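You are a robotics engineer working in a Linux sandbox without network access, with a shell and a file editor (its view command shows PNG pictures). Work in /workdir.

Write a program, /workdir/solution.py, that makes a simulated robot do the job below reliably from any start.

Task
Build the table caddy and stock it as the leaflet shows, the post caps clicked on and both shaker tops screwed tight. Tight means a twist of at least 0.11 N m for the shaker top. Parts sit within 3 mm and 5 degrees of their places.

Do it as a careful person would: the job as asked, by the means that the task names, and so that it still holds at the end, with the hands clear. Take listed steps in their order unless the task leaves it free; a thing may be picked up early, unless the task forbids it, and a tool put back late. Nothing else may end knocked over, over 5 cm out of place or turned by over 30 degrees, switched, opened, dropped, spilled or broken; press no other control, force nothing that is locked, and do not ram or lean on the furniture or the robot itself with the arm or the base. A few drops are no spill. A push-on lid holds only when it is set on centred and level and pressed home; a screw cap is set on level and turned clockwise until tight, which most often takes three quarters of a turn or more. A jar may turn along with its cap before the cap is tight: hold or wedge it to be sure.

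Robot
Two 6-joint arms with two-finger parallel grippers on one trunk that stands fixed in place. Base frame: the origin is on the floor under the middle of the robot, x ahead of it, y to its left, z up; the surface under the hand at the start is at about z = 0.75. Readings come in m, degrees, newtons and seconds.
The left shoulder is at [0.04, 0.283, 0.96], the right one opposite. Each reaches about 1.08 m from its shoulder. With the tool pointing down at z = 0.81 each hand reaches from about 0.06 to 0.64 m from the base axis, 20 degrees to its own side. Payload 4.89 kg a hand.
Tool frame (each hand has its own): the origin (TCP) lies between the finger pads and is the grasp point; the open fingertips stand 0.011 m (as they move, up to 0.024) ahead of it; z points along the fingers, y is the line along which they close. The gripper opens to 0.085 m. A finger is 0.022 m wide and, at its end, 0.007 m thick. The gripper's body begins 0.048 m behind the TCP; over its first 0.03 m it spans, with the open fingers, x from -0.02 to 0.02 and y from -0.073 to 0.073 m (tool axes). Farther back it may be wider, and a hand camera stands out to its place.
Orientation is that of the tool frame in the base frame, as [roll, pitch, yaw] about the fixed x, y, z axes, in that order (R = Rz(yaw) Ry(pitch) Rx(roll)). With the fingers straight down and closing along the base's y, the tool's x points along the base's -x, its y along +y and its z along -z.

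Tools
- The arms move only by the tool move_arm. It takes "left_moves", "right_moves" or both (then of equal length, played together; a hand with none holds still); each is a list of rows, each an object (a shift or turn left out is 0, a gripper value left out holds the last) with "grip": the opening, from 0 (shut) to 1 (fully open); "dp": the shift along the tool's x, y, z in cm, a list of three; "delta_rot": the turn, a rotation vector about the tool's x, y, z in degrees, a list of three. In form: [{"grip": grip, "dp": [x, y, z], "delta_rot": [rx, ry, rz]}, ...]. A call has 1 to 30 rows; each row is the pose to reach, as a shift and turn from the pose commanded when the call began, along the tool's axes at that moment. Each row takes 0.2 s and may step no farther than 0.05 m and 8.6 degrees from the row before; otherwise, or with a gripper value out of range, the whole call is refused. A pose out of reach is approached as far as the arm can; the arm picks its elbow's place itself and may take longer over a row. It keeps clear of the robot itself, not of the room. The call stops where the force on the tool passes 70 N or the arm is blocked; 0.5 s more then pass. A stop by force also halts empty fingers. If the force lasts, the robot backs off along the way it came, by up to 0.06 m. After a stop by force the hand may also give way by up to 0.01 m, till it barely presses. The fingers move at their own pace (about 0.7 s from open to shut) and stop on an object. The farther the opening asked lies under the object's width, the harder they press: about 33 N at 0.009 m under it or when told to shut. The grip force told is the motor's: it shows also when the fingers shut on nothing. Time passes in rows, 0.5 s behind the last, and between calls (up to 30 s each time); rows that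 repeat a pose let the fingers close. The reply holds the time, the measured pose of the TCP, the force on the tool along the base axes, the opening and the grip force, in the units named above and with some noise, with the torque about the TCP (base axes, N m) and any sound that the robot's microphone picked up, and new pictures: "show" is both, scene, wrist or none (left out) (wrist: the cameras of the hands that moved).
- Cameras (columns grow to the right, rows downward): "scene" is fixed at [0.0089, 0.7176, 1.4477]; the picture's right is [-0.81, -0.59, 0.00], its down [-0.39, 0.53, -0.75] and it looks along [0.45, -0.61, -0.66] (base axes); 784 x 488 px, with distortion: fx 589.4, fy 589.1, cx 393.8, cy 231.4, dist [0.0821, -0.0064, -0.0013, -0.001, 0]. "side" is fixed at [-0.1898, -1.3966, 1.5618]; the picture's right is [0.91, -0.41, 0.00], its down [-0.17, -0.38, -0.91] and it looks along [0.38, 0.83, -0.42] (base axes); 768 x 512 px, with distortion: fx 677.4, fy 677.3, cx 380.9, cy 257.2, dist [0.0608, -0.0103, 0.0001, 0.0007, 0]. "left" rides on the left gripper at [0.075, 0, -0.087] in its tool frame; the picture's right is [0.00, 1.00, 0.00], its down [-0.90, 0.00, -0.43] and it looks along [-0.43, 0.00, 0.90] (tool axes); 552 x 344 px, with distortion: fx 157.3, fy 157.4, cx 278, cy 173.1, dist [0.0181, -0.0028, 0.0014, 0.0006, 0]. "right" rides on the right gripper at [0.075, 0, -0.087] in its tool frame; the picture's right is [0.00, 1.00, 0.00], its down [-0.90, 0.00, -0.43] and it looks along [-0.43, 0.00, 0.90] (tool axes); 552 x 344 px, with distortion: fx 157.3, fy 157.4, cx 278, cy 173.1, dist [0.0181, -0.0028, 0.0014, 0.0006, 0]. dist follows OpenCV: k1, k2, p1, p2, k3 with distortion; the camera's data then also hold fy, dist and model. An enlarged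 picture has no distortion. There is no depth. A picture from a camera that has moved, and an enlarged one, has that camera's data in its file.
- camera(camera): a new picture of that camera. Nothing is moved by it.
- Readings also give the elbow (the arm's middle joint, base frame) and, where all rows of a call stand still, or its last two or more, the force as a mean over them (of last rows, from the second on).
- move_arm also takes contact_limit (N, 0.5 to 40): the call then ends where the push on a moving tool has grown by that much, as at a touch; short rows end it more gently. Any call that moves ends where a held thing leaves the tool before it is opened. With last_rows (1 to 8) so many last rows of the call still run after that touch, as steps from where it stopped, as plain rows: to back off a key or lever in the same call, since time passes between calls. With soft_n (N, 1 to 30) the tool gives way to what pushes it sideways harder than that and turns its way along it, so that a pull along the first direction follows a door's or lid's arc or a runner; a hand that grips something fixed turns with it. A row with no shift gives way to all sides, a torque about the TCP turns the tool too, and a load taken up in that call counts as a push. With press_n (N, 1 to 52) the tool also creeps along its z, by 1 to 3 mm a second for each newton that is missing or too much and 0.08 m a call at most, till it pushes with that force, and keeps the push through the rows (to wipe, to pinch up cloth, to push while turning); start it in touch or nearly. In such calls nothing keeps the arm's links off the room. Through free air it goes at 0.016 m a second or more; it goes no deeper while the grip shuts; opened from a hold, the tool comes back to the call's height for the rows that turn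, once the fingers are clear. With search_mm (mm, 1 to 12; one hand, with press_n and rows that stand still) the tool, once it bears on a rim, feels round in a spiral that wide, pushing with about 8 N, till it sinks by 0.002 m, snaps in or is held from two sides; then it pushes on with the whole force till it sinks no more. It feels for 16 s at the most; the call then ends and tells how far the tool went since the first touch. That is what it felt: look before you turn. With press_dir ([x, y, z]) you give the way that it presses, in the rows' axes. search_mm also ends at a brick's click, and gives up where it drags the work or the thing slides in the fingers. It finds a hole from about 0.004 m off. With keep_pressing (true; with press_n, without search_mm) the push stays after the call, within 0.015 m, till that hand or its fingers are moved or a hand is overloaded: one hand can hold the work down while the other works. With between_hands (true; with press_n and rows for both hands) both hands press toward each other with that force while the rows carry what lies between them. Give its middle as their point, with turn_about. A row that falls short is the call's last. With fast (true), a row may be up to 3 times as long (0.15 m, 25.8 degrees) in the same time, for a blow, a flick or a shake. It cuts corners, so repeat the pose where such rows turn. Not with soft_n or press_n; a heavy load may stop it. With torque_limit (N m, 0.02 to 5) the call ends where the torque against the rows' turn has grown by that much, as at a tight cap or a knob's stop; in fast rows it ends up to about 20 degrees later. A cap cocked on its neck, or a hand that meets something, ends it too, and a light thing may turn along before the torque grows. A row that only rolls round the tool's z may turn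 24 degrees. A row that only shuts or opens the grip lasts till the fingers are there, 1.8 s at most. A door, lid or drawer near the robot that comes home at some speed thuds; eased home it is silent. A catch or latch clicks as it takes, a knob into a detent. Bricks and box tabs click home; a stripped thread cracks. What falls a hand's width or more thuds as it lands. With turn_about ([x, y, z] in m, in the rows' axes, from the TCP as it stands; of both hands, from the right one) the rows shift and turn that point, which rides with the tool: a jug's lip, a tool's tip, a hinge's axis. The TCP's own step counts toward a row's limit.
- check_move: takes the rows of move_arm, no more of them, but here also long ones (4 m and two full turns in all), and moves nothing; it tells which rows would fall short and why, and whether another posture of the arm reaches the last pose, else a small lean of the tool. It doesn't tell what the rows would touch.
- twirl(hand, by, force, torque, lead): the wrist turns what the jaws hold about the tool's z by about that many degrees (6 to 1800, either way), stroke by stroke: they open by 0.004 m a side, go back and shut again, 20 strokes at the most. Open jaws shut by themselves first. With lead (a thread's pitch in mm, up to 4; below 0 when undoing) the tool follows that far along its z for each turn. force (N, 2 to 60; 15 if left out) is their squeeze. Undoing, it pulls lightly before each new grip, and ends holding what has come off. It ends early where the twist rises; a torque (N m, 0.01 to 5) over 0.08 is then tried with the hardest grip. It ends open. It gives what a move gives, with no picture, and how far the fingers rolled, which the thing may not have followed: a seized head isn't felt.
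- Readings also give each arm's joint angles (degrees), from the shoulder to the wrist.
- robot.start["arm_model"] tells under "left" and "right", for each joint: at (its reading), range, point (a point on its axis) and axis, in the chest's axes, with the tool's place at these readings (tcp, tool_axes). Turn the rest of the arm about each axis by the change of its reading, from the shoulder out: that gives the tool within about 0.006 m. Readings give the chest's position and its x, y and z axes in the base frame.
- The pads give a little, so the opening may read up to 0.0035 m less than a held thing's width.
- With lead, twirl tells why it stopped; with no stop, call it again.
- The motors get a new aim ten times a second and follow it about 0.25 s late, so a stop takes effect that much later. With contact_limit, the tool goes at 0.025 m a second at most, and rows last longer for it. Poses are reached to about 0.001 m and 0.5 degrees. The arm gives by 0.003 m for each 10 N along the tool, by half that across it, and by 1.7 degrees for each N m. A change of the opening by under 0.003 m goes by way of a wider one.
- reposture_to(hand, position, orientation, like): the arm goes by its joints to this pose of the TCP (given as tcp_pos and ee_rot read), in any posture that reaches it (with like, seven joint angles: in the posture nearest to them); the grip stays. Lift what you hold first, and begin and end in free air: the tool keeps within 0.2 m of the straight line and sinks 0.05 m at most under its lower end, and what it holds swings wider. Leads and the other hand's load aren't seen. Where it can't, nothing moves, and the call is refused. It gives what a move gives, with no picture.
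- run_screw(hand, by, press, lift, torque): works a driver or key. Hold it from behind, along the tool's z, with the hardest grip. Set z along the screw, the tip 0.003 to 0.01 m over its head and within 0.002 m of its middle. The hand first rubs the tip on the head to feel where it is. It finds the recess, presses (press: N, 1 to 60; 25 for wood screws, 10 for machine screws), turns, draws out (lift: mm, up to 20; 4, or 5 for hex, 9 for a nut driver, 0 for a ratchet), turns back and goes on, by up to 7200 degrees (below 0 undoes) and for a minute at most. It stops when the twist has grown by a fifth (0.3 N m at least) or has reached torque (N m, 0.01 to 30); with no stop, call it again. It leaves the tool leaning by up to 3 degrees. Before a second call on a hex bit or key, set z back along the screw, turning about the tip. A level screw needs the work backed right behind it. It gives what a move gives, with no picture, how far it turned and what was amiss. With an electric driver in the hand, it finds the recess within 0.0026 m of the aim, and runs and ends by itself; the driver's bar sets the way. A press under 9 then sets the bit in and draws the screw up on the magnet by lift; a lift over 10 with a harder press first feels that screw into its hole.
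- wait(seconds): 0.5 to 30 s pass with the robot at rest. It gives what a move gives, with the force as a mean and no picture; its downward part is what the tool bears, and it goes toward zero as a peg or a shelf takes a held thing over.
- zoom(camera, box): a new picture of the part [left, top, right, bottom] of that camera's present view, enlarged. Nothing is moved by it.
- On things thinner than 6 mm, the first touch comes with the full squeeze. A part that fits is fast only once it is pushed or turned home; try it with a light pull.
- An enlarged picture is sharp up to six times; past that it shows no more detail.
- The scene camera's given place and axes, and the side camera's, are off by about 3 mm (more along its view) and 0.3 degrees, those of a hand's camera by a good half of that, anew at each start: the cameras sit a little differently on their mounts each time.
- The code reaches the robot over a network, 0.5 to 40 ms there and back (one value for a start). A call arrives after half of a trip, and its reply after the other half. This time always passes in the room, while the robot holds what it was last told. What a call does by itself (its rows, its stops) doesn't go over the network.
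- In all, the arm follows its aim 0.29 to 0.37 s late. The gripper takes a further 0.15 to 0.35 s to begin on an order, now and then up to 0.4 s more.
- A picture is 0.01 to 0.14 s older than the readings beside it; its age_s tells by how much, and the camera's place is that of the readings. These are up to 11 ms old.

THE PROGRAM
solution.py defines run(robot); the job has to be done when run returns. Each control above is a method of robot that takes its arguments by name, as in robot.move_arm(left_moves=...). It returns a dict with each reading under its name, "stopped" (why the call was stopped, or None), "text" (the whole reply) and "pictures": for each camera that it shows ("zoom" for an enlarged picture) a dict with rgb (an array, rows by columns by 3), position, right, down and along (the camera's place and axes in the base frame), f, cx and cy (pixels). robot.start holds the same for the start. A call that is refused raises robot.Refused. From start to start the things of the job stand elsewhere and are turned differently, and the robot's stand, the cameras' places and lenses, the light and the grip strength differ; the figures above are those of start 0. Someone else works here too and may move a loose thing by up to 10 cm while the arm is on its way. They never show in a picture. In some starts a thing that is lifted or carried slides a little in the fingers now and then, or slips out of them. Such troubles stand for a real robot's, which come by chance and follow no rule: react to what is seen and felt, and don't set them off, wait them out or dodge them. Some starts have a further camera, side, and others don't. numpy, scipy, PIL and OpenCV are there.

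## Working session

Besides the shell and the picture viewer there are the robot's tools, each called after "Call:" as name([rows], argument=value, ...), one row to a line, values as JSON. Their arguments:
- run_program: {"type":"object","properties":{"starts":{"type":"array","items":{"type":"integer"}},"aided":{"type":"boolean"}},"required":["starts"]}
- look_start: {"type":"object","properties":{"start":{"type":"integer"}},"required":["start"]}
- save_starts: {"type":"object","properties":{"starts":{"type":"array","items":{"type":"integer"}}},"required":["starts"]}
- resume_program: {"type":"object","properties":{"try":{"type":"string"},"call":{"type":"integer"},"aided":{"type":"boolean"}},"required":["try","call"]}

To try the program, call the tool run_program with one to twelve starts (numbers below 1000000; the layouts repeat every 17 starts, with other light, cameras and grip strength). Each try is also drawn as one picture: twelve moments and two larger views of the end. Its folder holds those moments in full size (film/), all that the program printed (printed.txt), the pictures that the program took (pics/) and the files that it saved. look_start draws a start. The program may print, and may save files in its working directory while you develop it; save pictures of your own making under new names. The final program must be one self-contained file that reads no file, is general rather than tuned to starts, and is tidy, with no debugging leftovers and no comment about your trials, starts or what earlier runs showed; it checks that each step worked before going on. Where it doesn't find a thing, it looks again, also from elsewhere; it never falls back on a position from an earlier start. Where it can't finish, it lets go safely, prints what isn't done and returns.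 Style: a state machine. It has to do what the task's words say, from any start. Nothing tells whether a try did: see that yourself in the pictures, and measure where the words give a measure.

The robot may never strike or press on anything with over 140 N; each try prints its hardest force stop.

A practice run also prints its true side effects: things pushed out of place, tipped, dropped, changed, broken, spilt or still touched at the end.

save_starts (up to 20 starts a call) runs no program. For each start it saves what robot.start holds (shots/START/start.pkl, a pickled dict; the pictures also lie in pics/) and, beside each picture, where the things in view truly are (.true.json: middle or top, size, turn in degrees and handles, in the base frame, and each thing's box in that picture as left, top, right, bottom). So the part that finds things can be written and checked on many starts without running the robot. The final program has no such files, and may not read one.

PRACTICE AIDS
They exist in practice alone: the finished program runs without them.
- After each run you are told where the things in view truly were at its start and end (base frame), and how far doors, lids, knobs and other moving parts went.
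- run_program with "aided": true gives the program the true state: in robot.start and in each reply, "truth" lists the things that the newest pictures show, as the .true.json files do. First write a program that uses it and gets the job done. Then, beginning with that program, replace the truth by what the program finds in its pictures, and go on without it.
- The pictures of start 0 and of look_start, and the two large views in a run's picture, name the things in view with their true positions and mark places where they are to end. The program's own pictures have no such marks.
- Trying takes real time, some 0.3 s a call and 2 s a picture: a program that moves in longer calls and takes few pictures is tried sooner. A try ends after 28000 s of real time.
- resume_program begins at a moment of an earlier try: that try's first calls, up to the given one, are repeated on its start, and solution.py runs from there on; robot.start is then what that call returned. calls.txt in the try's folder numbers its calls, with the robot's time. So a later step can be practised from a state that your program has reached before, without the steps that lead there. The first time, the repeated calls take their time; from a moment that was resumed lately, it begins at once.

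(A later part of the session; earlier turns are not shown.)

```bash
cd /workdir; cat dev/src/80_fitter.py dev/src/75_hands.py
```

```text
# ------------------------------------------------------------- fitting the parts

# For each board: the heights over its seat (mm) at which it enters a slot, and by how many degrees it is tipped there.
ENTRIES = {LONG: [(55, 1.2)], END: [(55, 1.2)], HANDLE: [(27.5, 1.2)], DIVIDER: [(55, 1.2), (27.5, 0)]}
# The twist (N m) at which a top counts as tight; the middle of a pot's pocket, and the degrees that the pot can turn in it.
TIGHT_TWIST, POCKET, WEDGED = 0.2, np.array([86.8, 26.8]) * MM, 27


class Fitter(Hands):
    """The joints of the caddy: slots, click caps and threads; and setting right what sits askew."""

    def strain(self, arm):
        """The upward push on a held board and its twist in its own plane, each as a share of what counts as catching."""
        return np.array([arm.force[2] / 2.5, arm.moment @ arm.load.pose[:3, 1] / 0.11])

    def thread(self, arm, tool, level, tip):
        """Lower a board into its slots, tipped so that its ends enter in turn; where it catches, feel round in a spiral.

        Gives the tool pose that fits."""
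        board, lead = tool @ arm.load.held, arm.load.kind.shape.high[0] / MM * math.radians(tip)
        tipped = turned(tool, math.copysign(math.radians(tip), -arm.load.grasp.tool[0, 3]) * board[:3, 1], board[:3, 3])
        height = deepest = level + lead + 1
        if arm.sink_to(moved(tipped, height * MM * Z)):
            calm, catches, centre, aside = self.strain(arm), 0, 0 * X, 0 * X
            while catches < 14:
                height -= 1.1
                arm.inch(moved(tipped, aside + height * MM * Z))
                push, twist = self.strain(arm) - calm
                if max(push, abs(twist)) > 1:
                    if height < deepest - 2:
                        deepest, catches, centre = height, 0, aside
                    height, catches = height + 3, catches + 1
                    aside = centre + at(spin(Z, 137.5 * catches), 0.4 * math.sqrt(catches) * MM * X)
                elif height < level - lead - 4:
                    arm.follow(moved(tool, aside + (height - lead) * MM * Z), rest=0)
                    return moved(tool, aside)
        raise Trouble(f"the {arm.load.kind.name} does not enter its slots")

    def slide_in(self, arm, tool):
        for level, tip in ENTRIES[arm.load.kind]:
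            tool = self.thread(arm, tool, level, tip)
        self.lower(arm, tool, 6)

    def stand_in(self, arm, tool):
        """Stand a pot or a pack in its pocket; where it catches on the rim, try a little to each side."""
        for x, y in ((0, 0), (3, 0), (-3, 0), (0, 2.5), (0, -2.5)):
            aside = self.base.pose[:3, :3] @ (x * MM, y * MM, 0)
            arm.follow(moved(tool, aside + (arm.aim - tool)[2, 3] * Z), rest=0)
            if not arm.ease(moved(tool, aside + 0.02 * Z), 4):
                if arm.sink_to(moved(tool, 3 * MM * Z)):
                    return self.lower(arm, tool)
                break
            arm.follow(moved(arm.aim, 4 * MM * Z), rest=0)
        raise Trouble(f"the {arm.load.kind.name} does not enter its pocket")

    def click_on(self, arm, tool):
        """Press a cap on to its stud till it is heard to snap."""
        if arm.sink_to(moved(tool, 0.011 * Z)):
            for limit in (25, 35):
                heard = len(self.link.heard)
                arm.ease(moved(tool, -0.0004 * limit * Z), limit, step=0.002)
                if any("snap" in sound or "click" in sound for sound in self.link.heard[heard:]):
                    arm.follow(arm.tcp)
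                    return
        raise Trouble("the post cap did not click on")

    def free_arcs(self, arm, top, seat):
        """Tool poses all round a top, and for each the degrees of the clockwise stroke that the hand has room for from there."""
        grasp = SETTING_GRASPS[TOP][0]
        tools = seat @ spin(Z, np.arange(0, -360, -7.5)) @ grasp.tool
        free = arm.slack(tools) > 3
        if free.any():
            free[free] = self.sweep_gap(hand(grasp.width + 0.007), tools[free], Z, (0, 0.01, 0.04), [top]) > 2.5 * MM
        lengths = np.array([np.argmin(np.append(np.roll(free, -k), False)) for k in range(len(free))])
        return tools, 7.5 * (lengths - 1)

    def settings(self, arm, part, grasp, seat):
        """For a top, the hand also needs room to start the thread."""
        if part.kind is not TOP:
            return super().settings(arm, part, grasp, seat)
        tools, degrees = self.free_arcs(arm, part, seat)
        usable = (degrees > 40) & (tilt(grasp.tool) > 165) & (arm.slack(moved(tools, self.headroom(seat))) > 2)
        tops = tools[usable] @ inv(grasp.tool)
        return pose(rotation(swing(tops[:, :3, 2], Z)) @ tops[:, :3, :3], seat[:3, 3]) @ grasp.tool, 150 / np.minimum(degrees[usable], 120)

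    def set_on_neck(self, arm, tool):
        """Rest a top on its pot's neck, and start its thread."""
        if not arm.sink_to(moved(tool, 0.014 * Z)) or not 0.001 < arm.ease(tool, 3, step=0.002) < 0.008:
            raise Trouble("the shaker top does not rest on its pot")
        start = arm.aim
        if self.stroke(arm, 40, -4 * MM * Z, 8):
            arm.follow(start)
            raise Trouble("the shaker top sits cocked on its pot")

    def stroke(self, arm, degrees, push, step):
        """Turn a top clockwise while aiming off by a push.  Tells whether its twist rose to that of a tight one."""
        rows = moved(arm.aim, push) @ spin(Z, np.r_[0, np.arange(0, degrees, step), degrees])
        return not arm.play([*rows, arm.aim @ spin(Z, degrees)], torque_limit=TIGHT_TWIST)

    def regrip(self, arm, tool):
        """Open the fingers round a top, roll the hand to a pose, and close them again."""
        grasp = SETTING_GRASPS[TOP][0]
        roll = arm.side * (arm.posture(arm.aim)[0][5] - arm.posture(tool)[0][5])
        arm.play(list(arm.aim @ spin(Z, np.linspace(0, roll, 2 + int(abs(roll) / 20)))), grasp.width + 0.007)
        if norm((arm.aim - tool)[:3, 3]) > 0.1 * MM:
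            arm.follow(tool)
        if abs(arm.grip(0) - grasp.width) > 2.5 * MM:
            raise Trouble("the fingers did not close on the shaker top")
        arm.load.grasp = grasp

    def screw_home(self, arm, seat, home):
        """Screw the held top down till it is tight; slowly where that may be soon.

        Its pot, slid to the middle of the pocket, turns along till its corners are wedged, and is turned back afterwards."""
        x, y, z = (inv(self.base.pose) @ seat)[:3, 3]
        middle = self.base.pose @ shift(*np.sign((x, y)) * POCKET, z)
        arm.follow(moved(arm.aim, (middle - seat)[:3, 3]), step=0.002)
        tools, arcs = self.free_arcs(arm, arm.load, middle)
        start, degrees, tight, turned_by = tools[arcs.argmax()], min(arcs.max(), 120), False, 0
        if degrees < 30:
            raise Trouble("the hand has no room to turn the shaker top")
        while not tight and turned_by < 1200:
            self.regrip(arm, start)
            tight = self.stroke(arm, degrees, -5 * MM * Z, 3 if turned_by + degrees > 500 or arm.load.failures else 8)
            turned_by += degrees
        self.regrip(arm, start @ spin(Z, WEDGED))
        arm.follow(start @ spin(Z, WEDGED / 2), moved(start, (home - start)[:3, 3] * (1, 1, 0)), step=0.002)
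        if not tight:
            raise Trouble("the shaker top does not get tight")

    def nudge(self, part, seat):
        """Grip a part where it stands in the caddy, and shift it to its seat.  Tells whether the hand could get at it."""
        if plan := self.plan(part, seat):
            self.seize(plan, part)
            goal = min(seat @ turns(part.kind) @ part.grasp.tool, key=lambda T: angle_between(T, plan.tool))
            goal = moved(goal, (plan.arm.aim - goal)[2, 3] * Z + 0.4 * MM * Z)
            if not plan.arm.ease(goal, 8, step=0.001):
                plan.arm.settle(goal)
            self.release(plan.arm)
            self.withdraw(plan.arm)
        return bool(plan)

    def drag(self, pack, seat):
        """Press two fingertips on a pack's top, and slide it to its seat.  Tells whether the hand could get at it."""
        error = inv(seat) @ pack.pose
        outward = 1.5 * MM * np.sign(pack.seat[1, 3]) * Y
        start = pose(error[:3, :3], error[:3, 3] * (1, 0.5, 0) + outward)
        tools = seat @ start @ spin(Z, np.array([90, 270])) @ pinch((0, 0, pack.kind.shape.high[2] / MM), 60, 0).tool
        options = [(arm, tool) for arm in self.handiest(pack.middle) for tool in tools[np.argsort(self.effort(arm, tools))]
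                   if min(arm.slack(tool), arm.slack(moved(tool, 0.12 * Z))) > 2
                   and self.sweep_gap(hand(0.06), tool[None], Z, np.arange(0, 0.1, 0.016), [pack])[0] > 0.6 * MM]
        if not options:
            return False
        arm, tool = options[0]
        self.travel(arm, self.stand_off(hand(0.06), tool, Z, 0.014), 0.06)
        if arm.ease(moved(tool, -2 * MM * Z), 3) < 7 * MM:
            arm.play([arm.aim] * 6, press_n=7)
            way = seat[:3, :3] @ (-error[:3, 3] * (1, 1, 0))
            goal = moved(turned(arm.aim, turn_between(pack.pose, seat) * Z, arm.aim[:3, 3]), way + 1.6 * MM * unit(way))
            arm.follow(goal, step=0.001, rest=2, press_n=7)
            arm.follow(moved(arm.aim, 6 * MM * Z))
        self.withdraw(arm)
        return True


# ------------------------------------------------------------ taking and setting

MEETINGS = pose(Rotation.random(4000, 0).as_matrix(), RANDOM.uniform((0.36, -0.15, 1.02), (0.52, 0.15, 1.14), (4000, 3)))


def hands_gap(poses, giving, taking):
    """For each pose of a taking hand in the frame of a giving one, their least gap as one comes and the other goes."""
    gaps = np.full(len(poses), 0.006)
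    for back in np.arange(0, 0.07, 0.015):
        for mine, theirs, between in [(giving, taking + 0.014 * (back > 0), poses @ shift(z=-back)), (giving + 0.01, taking, shift(z=back) @ poses)]:
            for (first, _), (second, _) in itertools.product(hand(mine), hand(theirs)):
                gaps = np.minimum(gaps, first.gap(second, between, 0.006))
    return gaps


class Hands(Finder):
    """Taking hold of parts and setting them down."""

    def sweep_gap(self, body, tools, way, lengths, ignore=()):
        """For each tool pose, the least gap on a straight way that starts there."""
        poses = np.stack([moved(tools, way * length) for length in lengths], 1)
        return self.world.gap(body, poses.reshape(-1, 4, 4), ignore, 0.006).reshape(len(tools), -1).min(1)

    def stand_off(self, body, T, way, margin, ignore=(), least=0.0):
        """The first pose on a straight way from T where the body has the margin all round."""
        poses = moved(T, way * np.arange(least, 0.24, 0.006)[:, None])
        return poses[np.argmax(np.append(self.world.gap(body, poses[:-1], ignore, margin) >= margin, True))]

    def takings(self, arm, part, grasp):
        """The ways, as plans, in which the arm can take the part with this grasp."""
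        tools = part.pose @ turns(part.kind) @ grasp.tool
        for snag in part.snags:
            tools = tools[(norm((tools - snag)[:, :3, 3]) > 0.016) | (np.abs(tools[:, :3, 1] @ snag[:3, 1]) < 0.94)]
        tools = tools[np.min([arm.slack(T) for T in (tools, tools @ shift(z=-0.08), moved(tools, 0.08 * Z))], 0) > 2]
        if len(tools):
            tools = tools[self.sweep_gap(hand(grasp.width), tools, Z, (0, 0.02, 0.045), [part]) > 0.8 * MM]
        if len(tools):
            other = self.world.other(arm).parking
            tools = tools[np.min([self.world.elbow_room(arm, hand(OPEN), T, other) for T in (tools, tools @ shift(z=-0.08))], 0) > 0.02]
        plans = []
        for play in (0.014, 0.007):
            if len(tools) and not plans:
                gaps = self.sweep_gap(hand(grasp.width + play), tools, -tools[:, :3, 2], np.arange(0, 0.1, 0.012))
                costs = 0.05 * self.effort(arm, tools) + 0.006 / np.maximum(gaps, MM)
                plans = [Plan(cost, arm, grasp, tool, grasp.width + play) for cost, tool, gap in zip(costs, tools, gaps) if gap > 1.5 * MM]
        return plans

    def headroom(self, seat):
        """The rise that takes a part from its seat clear of the caddy."""
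        return Z * (max(part.hull[:, 2].max() for part in self.parts if part is self.base or part.seat is not None) + 0.03 - seat[2, 3])

    def settings(self, arm, part, grasp, seat):
        """The tool poses, and their costs, with which the arm can set the part on its seat with this grasp."""
        tools = seat @ turns(part.kind) @ grasp.poise @ grasp.tool
        tools = tools[np.minimum(arm.slack(tools), arm.slack(moved(tools, self.headroom(seat)))) > 2]
        if not len(tools):
            return tools, np.zeros(0)
        gaps = self.sweep_gap(hand(grasp.width + 0.004), tools, Z, np.arange(0, 0.1, 0.016), [part])
        costs = 0.006 / np.maximum(gaps, MM) + 6 / np.minimum(arm.slack(tools), 20)
        return tools[gaps > 0.6 * MM], costs[gaps > 0.6 * MM]

    def setting(self, arm, seat, inertia=0.1):
        """The tool pose with which the arm sets its load, as it sits in the fingers, on a seat; None if there is none.

        A pose will do that leaves the load a short drop.  With more inertia, one near the present pose is preferred."""
        options = []
        for drop in (0, 2, 4):
            tools, costs = self.settings(arm, arm.load, arm.load.grasp, moved(seat, drop * MM * Z))
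            if len(tools):
                options += zip(costs + 4 * drop + inertia * self.effort(arm, tools), moved(tools, -drop * MM * Z))
        return min(options, key=lambda option: option[0], default=(None, None))[1]

    def plan(self, part, seat):
        """The best way to take a part so that it can be set on its seat; None if there is none."""
        plans = []
        for (rank, grasp), (order, arm) in itertools.product(enumerate(SETTING_GRASPS[part.kind]), enumerate(self.handiest(part.middle))):
            handicap = 1.5 * (rank // 2) + 2 * order
            if not plans or handicap + 2.3 < min(plan.cost for plan in plans):
                costs = self.settings(arm, part, grasp, seat)[1]
                plans += [plan._replace(cost=plan.cost + costs.min() + handicap) for plan in self.takings(arm, part, grasp)] if len(costs) else []
        return min(plans, key=lambda plan: plan.cost, default=None)

    def detour(self, part, seat=None):
        """A way to take a part so as to set it down more upright, to hand it over, or at least to lay it where there is more room."""
        plans = [plan for grasp in any_grasps(part.kind) if (part.pose @ turns(part.kind) @ grasp.tool)[:, 2, 2].min() < -0.6
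                 for arm in self.arms for plan in self.takings(arm, part, grasp) if tilt(plan.tool) > 125]
        best = {}
        for plan in sorted(plans, key=lambda plan: plan.cost + 0.05 * (180 - tilt(plan.tool)) + 100 * norm(plan.tool[:3, 3] - part.middle)):
            best.setdefault((plan.arm, id(plan.grasp)), plan)
        for way in self.ways_on(part, seat):
            for plan in best.values():
                if way(plan.arm, plan.grasp) is not None:
                    return plan
        return None

    def ways_on(self, part, seat):
        """What may be done, best first, with a part that cannot go straight to its seat: each a function of the arm and its grasp."""
        lying = level(part.kind.shape, part.pose)
        yield self.resting(part, np.eye(4), seat)
        if tilt(lying) > 135:
            yield self.resting(part, spin(X, 90), seat)
        if seat is not None and part.kind not in LIDS:
            yield lambda arm, grasp: self.meeting(arm, part, grasp, seat)
        if tilt(lying) > 45 and seat is not None:
            yield self.resting(part, lying, seat)
        yield self.resting(part, lying)

    def resting(self, part, attitude, seat=None):
        """A function that gives, for an arm and its grasp, the tool pose that sets the part on a free spot in this attitude, or None.

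        With a seat, the spot is one from which the part can be taken on with ease."""
        shape, spots = part.kind.shape, [] if part.kind in BOARDS else self.world.free_spots(part)
        rest = pose(attitude[:3, :3]) @ shift(*-shape.middle)
        rests = spin(Z, np.arange(0, 360, 30)) @ moved(rest, -apply(rest, shape.hull)[:, 2].min() * Z)
        handy = functools.cache(lambda k, j: seat is None or self.could_take(part, moved(rests[j], spots[k]), seat))

        def way(arm, grasp):
            tools = rests @ max(turns(part.kind) @ grasp.tool, key=lambda T: tilt(rest @ T).round())
            body = hand(grasp.width + 0.008)
            drop = max(2.5 * MM - apply(tools[0], body[0][0].hull)[:, 2].min(), 0)
            for k, spot in enumerate(spots if tilt(tools[0]) > 120 and drop < 7 * MM else []):
                there = moved(tools, spot + drop * Z)
                usable = np.min([arm.slack(T) for T in (there, there @ shift(z=-0.08), moved(there, 0.1 * Z))], 0) > 8
                if usable.any():
                    usable[usable] = ((self.sweep_gap(body, there[usable], Z, (0, 0.03, 0.06), [part]) > 1.5 * MM)
                                      & (self.world.elbow_room(arm, hand(OPEN), there[usable], self.world.other(arm).parking) > 0.02))
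                for j in sorted(np.flatnonzero(usable), key=self.effort(arm, there).__getitem__)[:4]:
                    if handy(k, j):
                        return there[j]
            return None

        return way

    def blocker(self, part, seat):
        """The loose part that stands most in the hand's way to this one; None if moving those about would not help."""
        others = [other for other in self.loose(*KIT) if other is not part and other.gap(part, 0.15) < 0.15]
        self.parts[:] = [other for other in self.parts if other not in others]
        plan = others and self.approach(part, seat)
        self.parts += others
        if not plan:
            return None
        way = plan.tool @ pose(p=np.outer(np.arange(0, -0.1, -0.02), Z))
        points = np.vstack([apply(plan.tool, shape.probes) for shape, _ in hand(plan.opening)])
        self.world.lanes.append(points[points[:, 2] < plan.tool[2, 3] + 0.13])
        return min(others, key=lambda other: min(other.kind.shape.gap(shape, inv(other.pose) @ way, 0.1).min() for shape, _ in hand(plan.opening)))

    def approach(self, part, seat):
        """A way to take a part, straight to its seat if it has one and that can be done; None if there is none.

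        A pot that leans steeply has something at its shoulder, and is rather taken by its middle."""
        steep = part.kind in POTS and tilt(part.pose) > 25
        ways = [self.detour] if seat is None else [self.detour, self.plan] if steep else [self.plan, self.detour]
        return next(filter(None, (way(part, seat) for way in ways)), None)

    def could_take(self, part, T, seat):
        """Whether the part, if it were at a pose, could be taken with ease to its seat, or be righted by a quarter turn."""
        actual, part.pose = part.pose, T
        if tilt(T) > 45:
            grasps = [grasp for grasp in any_grasps(part.kind) if 220 < tilt(grasp.tool) + tilt(T) < 250]
            able = any(self.takings(arm, part, grasp) for grasp in grasps for arm in self.arms)
        else:
            able = (plan := self.plan(part, seat)) is not None and plan.cost < 12
        part.pose = actual
        return able

    def meeting(self, giver, part, grasp, seat):
        """For a handover: the giver's tool pose, and the taker's plan with its tool pose in the part's frame; None if there is none."""
        taker, back, standing = self.world.other(giver), shift(z=-0.08), self.resting(part, np.eye(4))
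        poses = MEETINGS @ shift(*-part.kind.shape.middle)
        poses = poses[(tilt(poses) < (30 if part.kind in POTS else 180))
                      & (np.minimum(giver.slack(poses @ grasp.tool), giver.slack(poses @ grasp.tool @ back)) > 10)]
        for onward in SETTING_GRASPS[part.kind]:
            if not len(self.settings(taker, part, onward, seat)[0]) and standing(taker, onward) is None:
                continue
            tools = (part.kind.flips[:, None] @ turns(part.kind) @ onward.tool).reshape(-1, 4, 4)
            gaps = hands_gap(inv(grasp.tool) @ tools, grasp.width, onward.width)
            for tool in tools[np.argsort(-gaps)][:min(6, np.sum(gaps > 2 * MM))]:
                slack = np.minimum(taker.slack(poses @ tool), taker.slack(poses @ tool @ back))
                usable = poses[slack > 10]
                for T in usable[np.argsort(self.effort(giver, usable @ grasp.tool) + self.effort(taker, usable @ tool))][:12]:
                    if (self.world.gap(hand(OPEN), T @ np.stack([grasp.tool, tool, tool @ back]), [part]).min() > 0.029
                            and self.world.elbow_room(giver, hand(OPEN), (T @ grasp.tool)[None], taker.parking)[0] > 0.029
                            and self.world.elbow_room(taker, hand(onward.width), (T @ tool @ back)[None], T @ grasp.tool)[0] > 0.029):
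                        return T @ grasp.tool, Plan(0, taker, onward, tool, onward.width + 0.014)
        return None

    def seize(self, plan, part):
        """Bring the open hand over the part, make sure that it is still there, and close the fingers on it."""
        arm, tool, name = plan.arm, plan.tool, part.kind.name
        self.travel(arm, self.stand_off(hand(plan.opening), tool, -tool[:3, 2], 0.014, least=0.07), plan.opening, rest=2)
        if not self.still_there(arm, part, at(tool, 0.012 * Z)):
            raise Trouble(f"the {name} is not where it was")
        if arm.ease(tool, 4) > 2.5 * MM:
            part.snags += [tool] * (part.kind in KIT)
            raise Trouble(f"the hand met something on its way to the {name}")
        arm.settle(tool)
        if abs(arm.grip(0) - plan.grasp.width) > 2.5 * MM:
            raise Trouble(f"the fingers did not close on the {name}")
        middle = at(inv(plan.grasp.tool), part.kind.shape.middle)
        offset = (at(inv(arm.tcp) @ tool, middle) - middle) * (1, 0, 1)
        arm.load, part.grasp = part, plan.grasp._replace(tool=plan.grasp.tool @ shift(*-offset))
        part.pose = arm.tcp @ part.held

    def withdraw(self, arm):
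        """Draw the hand out till it has room all round: upwards, or back along its fingers if that is freer."""
        body, ways = arm.body(), [Z] if arm.load else [Z, -arm.aim[:3, 2]]
        way = max(ways, key=lambda way: self.sweep_gap(body, arm.aim[None], way, np.arange(0.006, 0.08, 0.012), [arm.load])[0])
        arm.follow(self.stand_off(body, arm.aim, way, 0.015, [arm.load]), step=0.012)

    def hover(self, arm, tool):
        """Bring the load straight above where the tool pose would set it."""
        self.travel(arm, self.stand_off(arm.body(), tool, Z, 0.024, [arm.load]), rest=2)

    def lower(self, arm, tool, limit=3, play=4.5 * MM):
        """Lower the load till it stands, at most some play above the tool pose."""
        if arm.ease(moved(tool, -2.5 * MM * Z), limit) > play + 2.5 * MM:
            raise Trouble(f"the {arm.load.kind.name} does not go down to its place")

    def release(self, arm):
        part, arm.load = arm.load, None
        arm.grip(arm.width + 0.005)
        return part

    def put_down(self, arm, tool):
        self.hover(arm, tool)
        self.lower(arm, tool, play=0.01)
        part = self.release(arm)
        self.withdraw(arm)
        part.sure = False

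    def hand_over(self, giver, tool, plan):
        part = giver.load
        self.travel(giver, tool, rest=2)
        labelled = part.pose
        self.refit_load(giver, self.watch(part))
        now = min(part.pose @ part.kind.flips, key=lambda T: angle_between(T, labelled))
        self.seize(plan._replace(tool=now @ plan.tool), part)
        giver.load = None
        giver.grip(giver.width + 0.01)
        giver.follow(giver.aim @ shift(z=-0.08), step=0.012)
        self.park(giver)
```

```bash
cd /workdir; cat dev/src/60_world.py dev/src/65_moves.py dev/src/30_parts.py
```

```text
# ------------------------------------------------------- the model of the table

class Part:
    """A thing on the table: where it is believed to be, whether that is sure, how it is held, and on which seat it sits.

    Its likeness is above 1 if the last close look showed it beyond doubt.  Its snags are the tool poses that could not be reached."""

    def __init__(self, kind, T, sure=False):
        self.kind, self.pose, self.sure, self.likeness = kind, T, sure, 0.0
        self.grasp, self.seat, self.failures, self.snags = None, None, 0, []

    @property
    def loose(self):
        return self.seat is None and self.kind not in (*FLAT, LEAFLET)

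    @property
    def held(self):
        return inv(self.grasp.tool)

    @property
    def middle(self):
        return at(self.pose, self.kind.shape.middle)

    @property
    def hull(self):
        return apply(self.pose, self.kind.shape.hull)

    def gap(self, other, limit):
        return self.kind.shape.gap(other.kind.shape, (inv(self.pose) @ other.pose)[None], limit)[0]

    def clashes(self, other):
        """Whether the two claim the same room.  A top may sit over the neck of a pot."""
        on_neck = self.kind is TOP and other.kind in (SALT, PEPPER) and self.middle[2] > other.middle[2] + 0.03
        return not on_neck and self.gap(other, MM) < -5 * MM


def footprint(points, margin):
    """The cells of GRID that lie under the points' convex hull, grown by a margin (or shrunk, if that is negative)."""
    mask = np.zeros(GRID.shape[:2], np.uint8)
    cv2.fillConvexPoly(mask, cv2.convexHull(np.column_stack(cells(points)[::-1]).astype(np.int32)), 1)
    outside, inside = (cv2.distanceTransform(image, cv2.DIST_L2, 5) * CELL for image in (1 - mask, mask))
    return outside - inside <= margin


def clearance(heights, layers, limit=28):
    """For each layer of cells over GRID, their distance from a relief, up to a limit (in cells)."""
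    flat = np.array([cv2.distanceTransform(np.uint8(heights <= k * CELL), cv2.DIST_L2, 5).clip(0, limit) ** 2 for k in range(layers)])
    for k in reversed(range(layers)):
        below = flat[max(k - limit, 0):k + 1]
        flat[k] = (np.sqrt(np.min(below + np.arange(len(below), dtype=np.float32)[::-1, None, None] ** 2, 0)) - 0.5) * CELL
    return flat


class World:
    """The parts, the clutter around them and the two arms; it tells how much room a move has.

    Lanes are sets of points that parts are being moved away from."""

    LAYERS = 84

    def __init__(self, arms):
        self.arms, self.parts, self.heights, self.clutter = arms, [], np.zeros(GRID.shape[:2]), None
        self.table, self.lanes = np.zeros(GRID.shape[:2], bool), []
        self.note_relief()

    def other(self, arm):
        return self.arms[arm is self.arms[0]]

    def shapes(self, *ignore):
        return [(part.kind.shape, part.pose) for part in self.parts if part not in ignore]

    def note_relief(self, heights=np.nan):
        """Whatever rises from the table is clutter, unless a known part accounts for it.  Where things stand, there is table."""
        self.heights = np.where(np.isnan(heights), self.heights, heights)
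        clutter = self.heights.copy()
        for part in self.parts:
            if part.sure or part.kind in (MAT, EMPTY_RACK):
                self.table[cells(part.hull)] = True
            if part.kind is not MAT:
                top = np.inf if part.kind is BASE and part.sure else part.hull[:, 2].max() - TABLE
                own = footprint(part.hull, 0.02) & (self.heights < top + 0.03)
                clutter[own] = 0
                self.heights[own & part.sure] = 0
        clutter = ndimage.grey_opening(np.where(clutter > 0.018, clutter, 0), 3)
        if not np.array_equal(clutter, self.clutter):
            self.table |= (clutter > 0) & (np.abs(GRID[..., 0] - 0.68) < 0.12)
            self.clutter, self.room = clutter, clearance(clutter, self.LAYERS)

    def free_spots(self, part):
        """Some level places for the part, first those that have room all round, are near, suit both arms and keep off the lanes."""
        radius, levels = norm(part.kind.shape.high[:2]), np.zeros(GRID.shape[:2])
        free, vacant = footprint(GRID[self.table], -radius - 0.01), self.room[0] > 0.01
        for thing in self.parts:
            if thing.kind is MAT:
                inside = footprint(thing.hull, -radius - 0.004)
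                free &= inside | ~footprint(thing.hull, radius + 0.008)
                levels[inside] = MAT_TOP
            elif thing is not part:
                vacant &= ~footprint(thing.hull, 0)
        room = ndimage.distance_transform_edt(vacant) * CELL - radius
        usable, chosen = free & (room > 0.012), []
        spots = (GRID + levels[..., None] * Z)[usable]
        costs = norm(spots - (0.5, 0, TABLE)) + 0.7 * norm(spots - part.middle) - 4 * np.minimum(room[usable], 0.07)
        for lane in self.lanes:
            costs -= 6 * np.minimum(ndimage.distance_transform_edt(~footprint(lane, 0))[usable] * CELL - radius, 0.1)
        spots = spots[np.argsort(costs)]
        while len(spots) and len(chosen) < 16:
            chosen.append(spots[0])
            spots = spots[norm(spots - spots[0]) > 0.06]
        return chosen

    def corner(self):
        """The table stands in a corner.  The arms keep to a smaller x and y than these, short of its walls; the rack needs more room."""
        return 0.92, max([0.69] + [part.middle[1] + 0.35 for part in self.parts if part.kind is EMPTY_RACK])

    def room_at(self, points):
        """The distance of points from the table, the walls and the clutter."""
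        above = points[..., 2] - TABLE
        layer = np.clip(np.round(above / CELL).astype(int), 0, self.LAYERS - 1)
        clutter = self.room[(layer, *cells(points))] + np.maximum(above - self.LAYERS * CELL, 0)
        return np.min([above, clutter, *(wall - points[..., k] for k, wall in enumerate(self.corner()))], 0)

    def gap(self, body, poses, ignore=(), limit=0.03):
        """For each tool pose, the least gap between the body and the things on the table, up to a limit."""
        gaps = np.full(len(poses), limit)
        for shape, offset in body:
            placed = poses @ offset
            gaps = np.minimum(gaps, self.room_at(apply(placed, np.vstack([shape.probes[::5], shape.hull]))).min(-1))
            for obstacle, T in self.shapes(*ignore):
                gaps = np.minimum(gaps, obstacle.gap(shape, inv(T) @ placed, limit))
        return gaps

    def elbow_room(self, arm, body, poses, other_pose=None, limit=0.04):
        """For each tool pose, the least gap to the other arm, and from this arm's limbs to the clutter."""
        other = self.other(arm)
        there = other.aim if other_pose is None else other_pose
        mine, theirs = arm.limbs(poses), other.limbs(there)
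        gaps = np.minimum(norm(mine[:, :, None] - theirs).min((1, 2)) - 2 * LIMB, self.room_at(mine).min(1) - LIMB)
        for shape, offset in body:
            gaps = np.minimum(gaps, shape.nearest(apply(inv(poses @ offset), theirs), LIMB + limit) - LIMB)
        for obstacle, T in other.body():
            gaps = np.minimum(gaps, obstacle.nearest((mine - (there @ T)[:3, 3]) @ (there @ T)[:3, :3], LIMB + limit) - LIMB)
            for shape, offset in body:
                gaps = np.minimum(gaps, obstacle.gap(shape, inv(there @ T) @ poses @ offset, limit))
        return gaps

    def route(self, arm, goal, width=None, squeeze=False):
        """Legs that take the arm to the goal: up, across clear of everything, and down.  None if there is no way.

        With squeeze, a way will do that passes the other arm with less room than usual."""
        start, body, loads = arm.aim, arm.body(max(arm.width, width or 0)), [a.load for a in self.arms]
        ends = np.minimum(self.gap(body, np.stack([start, goal]), loads), self.elbow_room(arm, body, np.stack([start, goal])))
        if ends[1] < 3 * MM:
            return None
        for (margin, pardon), detour in itertools.product([(0.028, 0), (0.012, 0)] + [(0.012, 0.012)] * squeeze, (False, True)):
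            for height in [0, *np.arange(0.88, 1.2, 0.04)]:
                up, over = (moved(T, Z * max(height - T[2, 3], 0)) for T in (start, goal))
                vias = [pose(arm.rest[:3, :3], [*arm.rest[:2, 3], max(up[2, 3], over[2, 3])])] * detour
                across = [arm.arc(A, B) for A, B in itertools.pairwise([up, *vias, over])]
                legs = [(arm.arc(start, up), min(ends[0], margin) - 2 * MM), (np.concatenate(across), margin),
                        (arm.arc(over, goal), min(ends[1], margin) - 2 * MM)]
                if (all(arm.slack(leg).min() > min(0, arm.slack(start)) - 0.01 for leg, _ in legs)
                        and all(self.gap(body, leg, loads).min() > least for leg, least in legs)
                        and all(self.elbow_room(arm, body, leg).min() > least - pardon for leg, least in legs)):
                    return [legs[0][0]] * int(up[2, 3] > start[2, 3]) + across + [legs[2][0]] * int(over[2, 3] > goal[2, 3])
        return None


# ------------------------------------------------------------ moving and looking

def bearings(elevations, every=30):
    """Unit vectors all round, at the given elevations (degrees)."""
    return np.array([at(spin(Z, azimuth) @ spin(Y, -elevation), X) for elevation in elevations for azimuth in range(0, 360, every)])


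OVERHEAD, ASLANT = bearings((78, 64)), bearings((55, 42), 15)


class Body:
    """The robot's two arms and cameras, moved with regard to the model of the table."""

    def __init__(self, robot):
        self.link = Link(robot)
        self.arms = self.left, self.right = Arm(self.link, "left"), Arm(self.link, "right")
        self.world = World(self.arms)

    def handiest(self, point):
        """The two arms, first the one on the side of the point."""
        return self.arms if point[1] > 0.03 else self.arms[::-1]

    def travel(self, arm, goal, width=None, rest=1):
        """Take the arm to a pose through free air; the other arm makes way if it is free and would be too near."""
        legs, other = self.world.route(arm, goal, width), self.world.other(arm)
        if not other.load and (legs is None or self.world.elbow_room(arm, arm.body(), goal[None])[0] < 0.03):
            self.park(other)
            legs = self.world.route(arm, goal, width)
        if legs is None:
            raise Trouble(f"the {arm.name} arm found no way")
        if not arm.follow(*legs, width=width, rest=rest):
            raise Trouble(f"the {arm.name} arm was stopped on its way")

    def park(self, arm):
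        """Take the arm out of the way; if the other one bars that, it draws back first."""
        if arm.parked:
            return
        legs, other = self.world.route(arm, arm.parking), self.world.other(arm)
        if legs is None and (back := self.world.route(other, other.rest, squeeze=True)):
            other.follow(*back, rest=0)
        legs = legs or self.world.route(arm, arm.parking, squeeze=True)
        if legs is None or not arm.follow(*legs, rest=0):
            raise Trouble(f"the {arm.name} arm cannot get out of the way")

    def zoom(self, arm, box):
        picture = self.link.call("zoom", camera=arm.name, box=[float(edge) for edge in box])["pictures"]["zoom"]
        other = self.world.other(arm)
        screens = [(hand(arm.width)[0][0], arm.tcp), *((shape, other.tcp @ T) for shape, T in hand(other.width))]
        return View(picture, arm.camera, arm.tcp, screens)

    def peek(self, arm, point, radius):
        """An enlarged picture of a ball about a point, from where the hand is."""
        local = at(inv(arm.tcp @ CAMERA), point)
        ray = local[:2] / local[2]
        half = FRAME / 2 / np.clip(FRAME[1] / 2 * local[2] / (FOCAL * radius * math.hypot(1, ray[1])), 1, 6)
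        centre = np.clip(FOCAL * ray * (1 + 0.018 * ray @ ray) + FRAME / 2 + (2, 1), half, FRAME - half)
        return self.zoom(arm, [*(centre - half), *(centre + half)])

    def stations(self, arm, point, radius, directions, distances, leans=(0, 25)):
        """Reachable tool poses from which the camera has the ball about a point in the free part of its picture."""
        directions, distances = np.asarray(directions), np.asarray(distances, float)
        eyes = (point + distances[:, None, None] * directions).reshape(-1, 1, 1, 3)
        tips = unit(np.cross(-Z, point - eyes)) * np.radians(leans)[:, None, None]
        R = rotation(tips.reshape(-1, 3)).reshape(len(eyes), -1, 1, 3, 3) @ (spin(Z, np.arange(0, 360, 15)) @ DOWN)[:, :3, :3]
        sight = ((point - eyes)[..., None, :] @ R)[..., 0, :]
        ahead, aside = (np.degrees(np.arctan2(sight[..., k], sight[..., 2])) for k in (0, 1))
        spread = np.degrees(np.arctan(radius / sight[..., 2]))
        poses = pose(R, eyes - R @ CAMERA[:3, 3])[(np.abs(ahead + 3) < np.maximum(24 - spread, 6)) & (np.abs(aside) < 60 - spread)]
        return poses[arm.slack(poses) > 4]

    def effort(self, arm, poses):
        """About how many rows it takes to get to each pose."""
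        roll = np.abs(arm.posture(poses)[0][..., 5] - arm.posture(arm.aim)[0][5])
        lean = np.degrees(norm(swing(arm.aim[:3, 2], poses[..., :3, 2])))
        return np.maximum(norm(poses[..., :3, 3] - arm.aim[:3, 3]) / 0.045, (roll + lean) / 8) + 40 / np.clip(arm.slack(poses), 2, 20)

    def has_room(self, arm, T, margin=0.029):
        """Whether the arm can stand at a pose.  The other arm makes way if it is free, and needs room to go down if not."""
        other, body = self.world.other(arm), arm.body()
        theirs = [other.aim, moved(other.aim, -0.1 * Z)] if other.load else [other.parking]
        return (self.world.gap(body, T[None], [a.load for a in self.arms])[0] > margin
                and all(self.world.elbow_room(arm, body, T[None], there)[0] > margin for there in theirs))

    def in_sight(self, eye, points, ignore=()):
        """The share of the points that nothing hides from the eye."""
        rays = points[:, None] + np.linspace(0.12, 1, 25)[:, None] * (eye - points)[:, None]
        hidden = self.world.room_at(rays).min(1) < 0
        for shape, T in self.world.shapes(*ignore):
            if norm(at(T, shape.middle) - rays).min() < shape.reach + 0.01:
                hidden |= shape.hides(at(inv(T), eye), apply(inv(T), points))
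        for arm in self.arms:
            if norm(at(arm.aim, CAMERA[:3, 3]) - eye) > 0.01 and arm.load:
                for shape, T in hand(arm.width):
                    hidden |= shape.hides(at(inv(arm.aim @ T), eye), apply(inv(arm.aim @ T), points))
        return 1 - hidden.mean()

    def go_to_see(self, points, radius, directions, distances, ignore=()):
        """Bring a free hand's camera to the handiest place from which the points are in plain sight.  Gives its arm, if any."""
        middle, found = (points.min(0) + points.max(0)) / 2, []
        for arm in self.handiest(middle):
            if arm.load or max((entry[0] for entry in found), default=0) > 0.7:
                continue
            poses, tried = self.stations(arm, middle, radius, directions, distances), []
            for T in poses[np.argsort(self.effort(arm, poses) + 0.1 * (180 - tilt(poses)))][:400]:
                eye = at(T, CAMERA[:3, 3])
                if all(norm(eye - other) > MM for other in tried) and self.has_room(arm, T):
                    tried.append(eye)
                    found.append((self.in_sight(eye, points, ignore), arm, T))
                    if found[-1][0] > 0.9 or len(tried) > 20:
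                        break
        for _, arm, T in sorted(found, key=lambda entry: -entry[0])[:4]:
            try:
                self.travel(arm, T, rest=2)
                return arm
            except Trouble:
                pass
        return None

    def posts(self, arm, base):
        """Close pictures of those posts of the base that the camera has in its field."""
        points = apply(base.pose, np.array([(a * POST[0], b * POST[1], 60) for a, b in CORNERS]) * MM)
        local = apply(inv(arm.tcp @ CAMERA), points)
        inside = np.all(np.abs(local[:, :2]) * FOCAL < local[:, 2:] * (FRAME / 2 - 10), 1)
        return [self.peek(arm, point, 0.03) for point in points[inside]]

    def calibrate(self, base):
        """Find how both cameras sit on their mounts, and the base's exact place, from widely differing views of its posts."""
        views = []
        for arm in self.arms[::-1]:
            poses = self.stations(arm, at(base.pose, 0.07 * Z), 0.03, bearings((60,)), (0.23, 0.27, 0.45), (0, 30))
            poses = poses[arm.slack(poses) > 8]
            looks = np.hstack([5 * at(poses, CAMERA[:3, 3]), poses[:, :3, 0], poses[:, :3, 2]])
            novelty, taken = 9 - 0.01 * self.effort(arm, poses), 0
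            while taken < 5 and novelty.max() > 0:
                k = novelty.argmax()
                novelty[k] = 0
                if self.has_room(arm, poses[k]):
                    self.travel(arm, poses[k], rest=2)
                    views += self.posts(arm, base)
                    novelty, taken = np.minimum(novelty, norm(looks - looks[k])), taken + 1
        return fit(BASE.shape, base.pose, views, freedom((3, 3, 0.3), (0.01, 0.01, 2)), self.world.shapes(base),
                   (20, 14, 10, 6, 4, 3, 3), [arm.camera for arm in self.arms])


# ------------------------------------------------------------ the kit's parts

POST = (114, 54.5)
FLOOR, WALL, STUD = 18, 73, 81
SHOULDER, TIGHT, NECK = 64.3, 66.2, 78
MAT_TOP = 8 * MM
CORNERS = list(itertools.product((-1, 1), repeat=2))


def seat(x, y, z=FLOOR, yaw=0):
    return shift(x * MM, y * MM, z * MM) @ spin(Z, yaw)


def base_shape():
    shape = Shape()
    shape.block((-125, -65.8, 0), (125, 65.8, FLOOR), corner=1, radius=1, ends=(1,))
    for a, b in CORNERS:
        for u0, v0, u1, v1 in [(-4.25, -4.25, 9, 9), (-9, 3, -4.25, 9), (3, -9, 9, -4.25), (-9, -9, -3, -3)]:
            shape.block((a * (POST[0] + u0), b * (POST[1] + v0), FLOOR), (a * (POST[0] + u1), b * (POST[1] + v1), WALL), ends=(1,))
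        shape.cylinder(3.45, WALL, STUD, radius=1.9, ends=(1,), x=a * POST[0], y=b * POST[1])
    return shape.finish()


def board_shape(right_half):
    """A board from the right half of its outline, which runs from the foot to the top."""
    shape = Shape()
    shape.plate(right_half + [(-x, z) for x, z in reversed(right_half)], 5)
    shape.solid((-max(right_half)[0], -2.5, 0), (max(right_half)[0], 2.5, 55))
    return shape


def handle_shape():
    shape = board_shape([(111, 0), (111, 27.5), (117, 27.5), (117, 0), (127, 0), (127, 55), (61.5, 55), (61.5, 27.5),
                         (55.5, 27.5), (55.5, 55), (47.5, 55), (47.5, 135), (32.5, 150)])
    shape.plate([(-35, 112), (-35, 136), (35, 136), (35, 112)], 5)
    shape.solid((-47.5, -2.5, 55), (47.5, 2.5, 139))
    shape.solid((-39, -2.5, 139), (39, 2.5, 150))
    return shape.finish()


def pot_shape(neck, top, bore=None):
    shape = Shape(3)
    shape.block((-20.4, -20.4, 0), (20.4, 20.4, SHOULDER), corner=5.8, radius=0.7)
    if top > NECK:
        shape.rim((0, 0, SHOULDER), bore, (-1, 0), (0, 1))
        shape.solid((-neck, -neck, SHOULDER), (neck, neck, top), neck)
    else:
        shape.cylinder(neck, SHOULDER, top, radius=0.4 if bore else 1.4, ends=(1,))
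        if bore:
            shape.rim((0, 0, top), bore, (-1, 0), (0, 1))
    return shape.finish()


def lid_shape(r, side, crown, top, bore, crease):
    """A cylinder, bored from below, that tapers to a flat crown."""
    shape, slope = Shape(2), (top - side, r - crown)
    shape.cylinder(r, 0, side, ends=(-1,))
    shape.rim((0, 0, 0), bore, (-1, 0), (0, -1))
    shape.rim((0, 0, side), r, (1, 0), slope)
    shape.rim((0, 0, top), crown, slope, (0, 1), radius=crease)
    shape.solid((-crown, -crown, side), (crown, crown, top), crown)
    return shape.finish()


def shaker_shape():
    """A pot with its top screwed on."""
    shape = Shape(3)
    shape.block((-20.4, -20.4, 0), (20.4, 20.4, SHOULDER), corner=5.8, radius=0.7)
    shape.add(TOP.shape, seat(0, 0, TIGHT))
    return shape.finish()


def box_shape(length, width, height, radius=0.5, spacing=5):
    shape = Shape(spacing)
    shape.block((-length / 2, -width / 2, 0), (length / 2, width / 2, height), corner=radius, radius=radius)
    return shape.finish()


def mat_shape():
    """The mat.  Fingertips may brush it, so its solid is lower than its edges."""
    shape = box_shape(258, 258, MAT_TOP / MM, spacing=8)
    shape.solids.clear()
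    shape.solid((-129, -129, 0), (129, 129, 5))
    return shape.finish()


def rack_shape(boards):
    """The rack with its cheeks; with boards, as it looks when full."""
    shape = Shape(6)
    shape.block((-129.5, -108.5, 0), (129.5, 108.5, 8), ends=(1,))
    for kind, x, y in RACK:
        if boards:
            shape.add(kind.shape, seat(x, y, 8))
        else:
            for side in (-1, 1):
                shape.solid((x - 34, y + side * 3.5, 8), (x + 34, y + side * 10, 21))
    return shape.finish()


class Kind:
    """A kind of thing: its shape, its colour, and the size of the blob that it makes from above.

    A colour is given by the middle and width of log(red / green) and log(blue / green), and by bounds
    on the log brightness, all taken relative to the room."""

    def __init__(self, name, shape, colour, blob, tint=0.5, flips=()):
        self.name, self.shape, self.colour, self.blob, self.tint = name, shape, colour, blob * MM, tint
        self.flips = np.array([turned(np.eye(4), np.radians(flip), shape.middle) for flip in [0 * Z, *flips]])
        inside = np.random.default_rng(0).uniform(shape.low, shape.high, (20000, 3))
        self.inside = inside[shape.distance(inside) < -1.5 * MM][:40]
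        self.sparse, gaps = [], np.ones(len(shape.skin))
        while len(self.sparse) < 110:
            self.sparse.append(gaps.argmax())
            gaps = np.minimum(gaps, norm(shape.skin - shape.skin[gaps.argmax()]))

    def righted(self, T):
        """Of the poses that look the same as T, the most upright."""
        return T @ self.flips[np.argmin(tilt(T @ self.flips).round())]


WALNUT, OAK = (0.25, 0.08, -0.14, 0.1, -9, 9), (0.21, 0.08, -0.34, 0.1, -9, 9)
SLATE = (-0.1, 0.05, 0.12, 0.06, -9, 9)
BASE = Kind("base", base_shape(), WALNUT, 60)
MAT = Kind("mat", mat_shape(), SLATE, 90)
LONG = Kind("long board", board_shape([(109.5, 0), (109.5, 55)]).finish(), OAK, 30, flips=[180 * Y])
END = Kind("end board", board_shape([(50, 0), (50, 55), (3, 55), (3, 27.5)]).finish(), OAK, 25)
HANDLE = Kind("handle", handle_shape(), OAK, 40)
DIVIDER = Kind("divider", board_shape([(3, 27.5), (3, 0), (51.5, 0), (51.5, 55)]).finish(), WALNUT, 25)
CAP = Kind("post cap", lid_shape(12, 10.8, 8.3, 14.5, 4.8, 2.6), (0.2, 0.12, -0.9, 0.3, -9, 9), 8)
TOP = Kind("shaker top", lid_shape(17.5, 13.2, 14.55, 16.3, 15.1, 0.3), (-0.02, 0.06, 0.06, 0.08, 0.15, 9), 10)
SALT = Kind("salt pot", pot_shape(13.1, NECK, 10.8), (0, 0.05, 0.03, 0.06, 0.2, 9), 15)
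PEPPER = Kind("pepper pot", pot_shape(13.1, NECK, 10.8), (0, 0.12, 0.05, 0.12, -9, -0.1), 15, tint=0.2)
SHAKER = Kind("shaker", shaker_shape(), SALT.colour, 15)
CHILLI = Kind("chilli pot", pot_shape(16.7, 76.7), (0.72, 0.3, -0.02, 0.14, -9, 9), 15)
PICKS = Kind("toothpick pot", pot_shape(13, 80, 15), (-0.4, 0.15, 0.33, 0.13, -9, 9), 15)
WAD = Kind("napkin wad", box_shape(104, 38, 104), (0.04, 0.04, -0.05, 0.05, 0.1, 9), 22, flips=[90 * Y, 180 * Y, 270 * Y])
CARTON = Kind("sugar carton", box_shape(101.8, 38.9, 67.5), (-0.49, 0.13, -0.35, 0.13, -9, 9), 22, flips=[180 * Y])
LEAFLET, LEAFLET_LEAN = Kind("leaflet", box_shape(150, 426, 300, spacing=12), WAD.colour, 90), 31
RACK = [(DIVIDER, -68, -86), (DIVIDER, 68, -86), (END, -68, -43), (END, 68, -43), (LONG, 0, 0), (LONG, 0, 43), (HANDLE, 0, 86)]
EMPTY_RACK = Kind("rack", rack_shape(False), SLATE, 70)
FULL_RACK = Kind("rack", rack_shape(True), (0.22, 0.08, -0.3, 0.14, -9, 9), 70)
FULL_RACK.inside = np.vstack([kind.inside[:8] + np.array([x, y, 8]) * MM for kind, x, y in RACK])
FLAT, POTS, LIDS = (BASE, MAT, EMPTY_RACK, FULL_RACK), (SALT, PEPPER, CHILLI, PICKS, SHAKER), (CAP, TOP)
BOARDS, PACKS, FIXED = (LONG, END, HANDLE, DIVIDER), (WAD, CARTON), (LONG, END, HANDLE, CAP)

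# The leaflet's steps; each lists its parts with their seats in the frame of the base.
STEPS = [
    [(LONG, seat(0, b * POST[1])) for b in (1, -1)],
    [(END, seat(a * POST[0], 0, yaw=90)) for a in (1, -1)],
    [(HANDLE, seat(0, 0))],
    [(DIVIDER, seat(a * 58.5, 0, yaw=90)) for a in (1, -1)],
    [(CAP, seat(a * POST[0], b * POST[1], WALL)) for a, b in CORNERS],
    [(kind, seat(a * 84.4, b * 25.6)) for kind, (a, b) in zip((SALT, CHILLI, PEPPER, PICKS), CORNERS)],
    [(TOP, seat(a * 84.4, -25.6, FLOOR + TIGHT)) for a in (-1, 1)],
    [(CARTON, seat(0, -27.25))],
    [(WAD, seat(0, 27.25))]]
```

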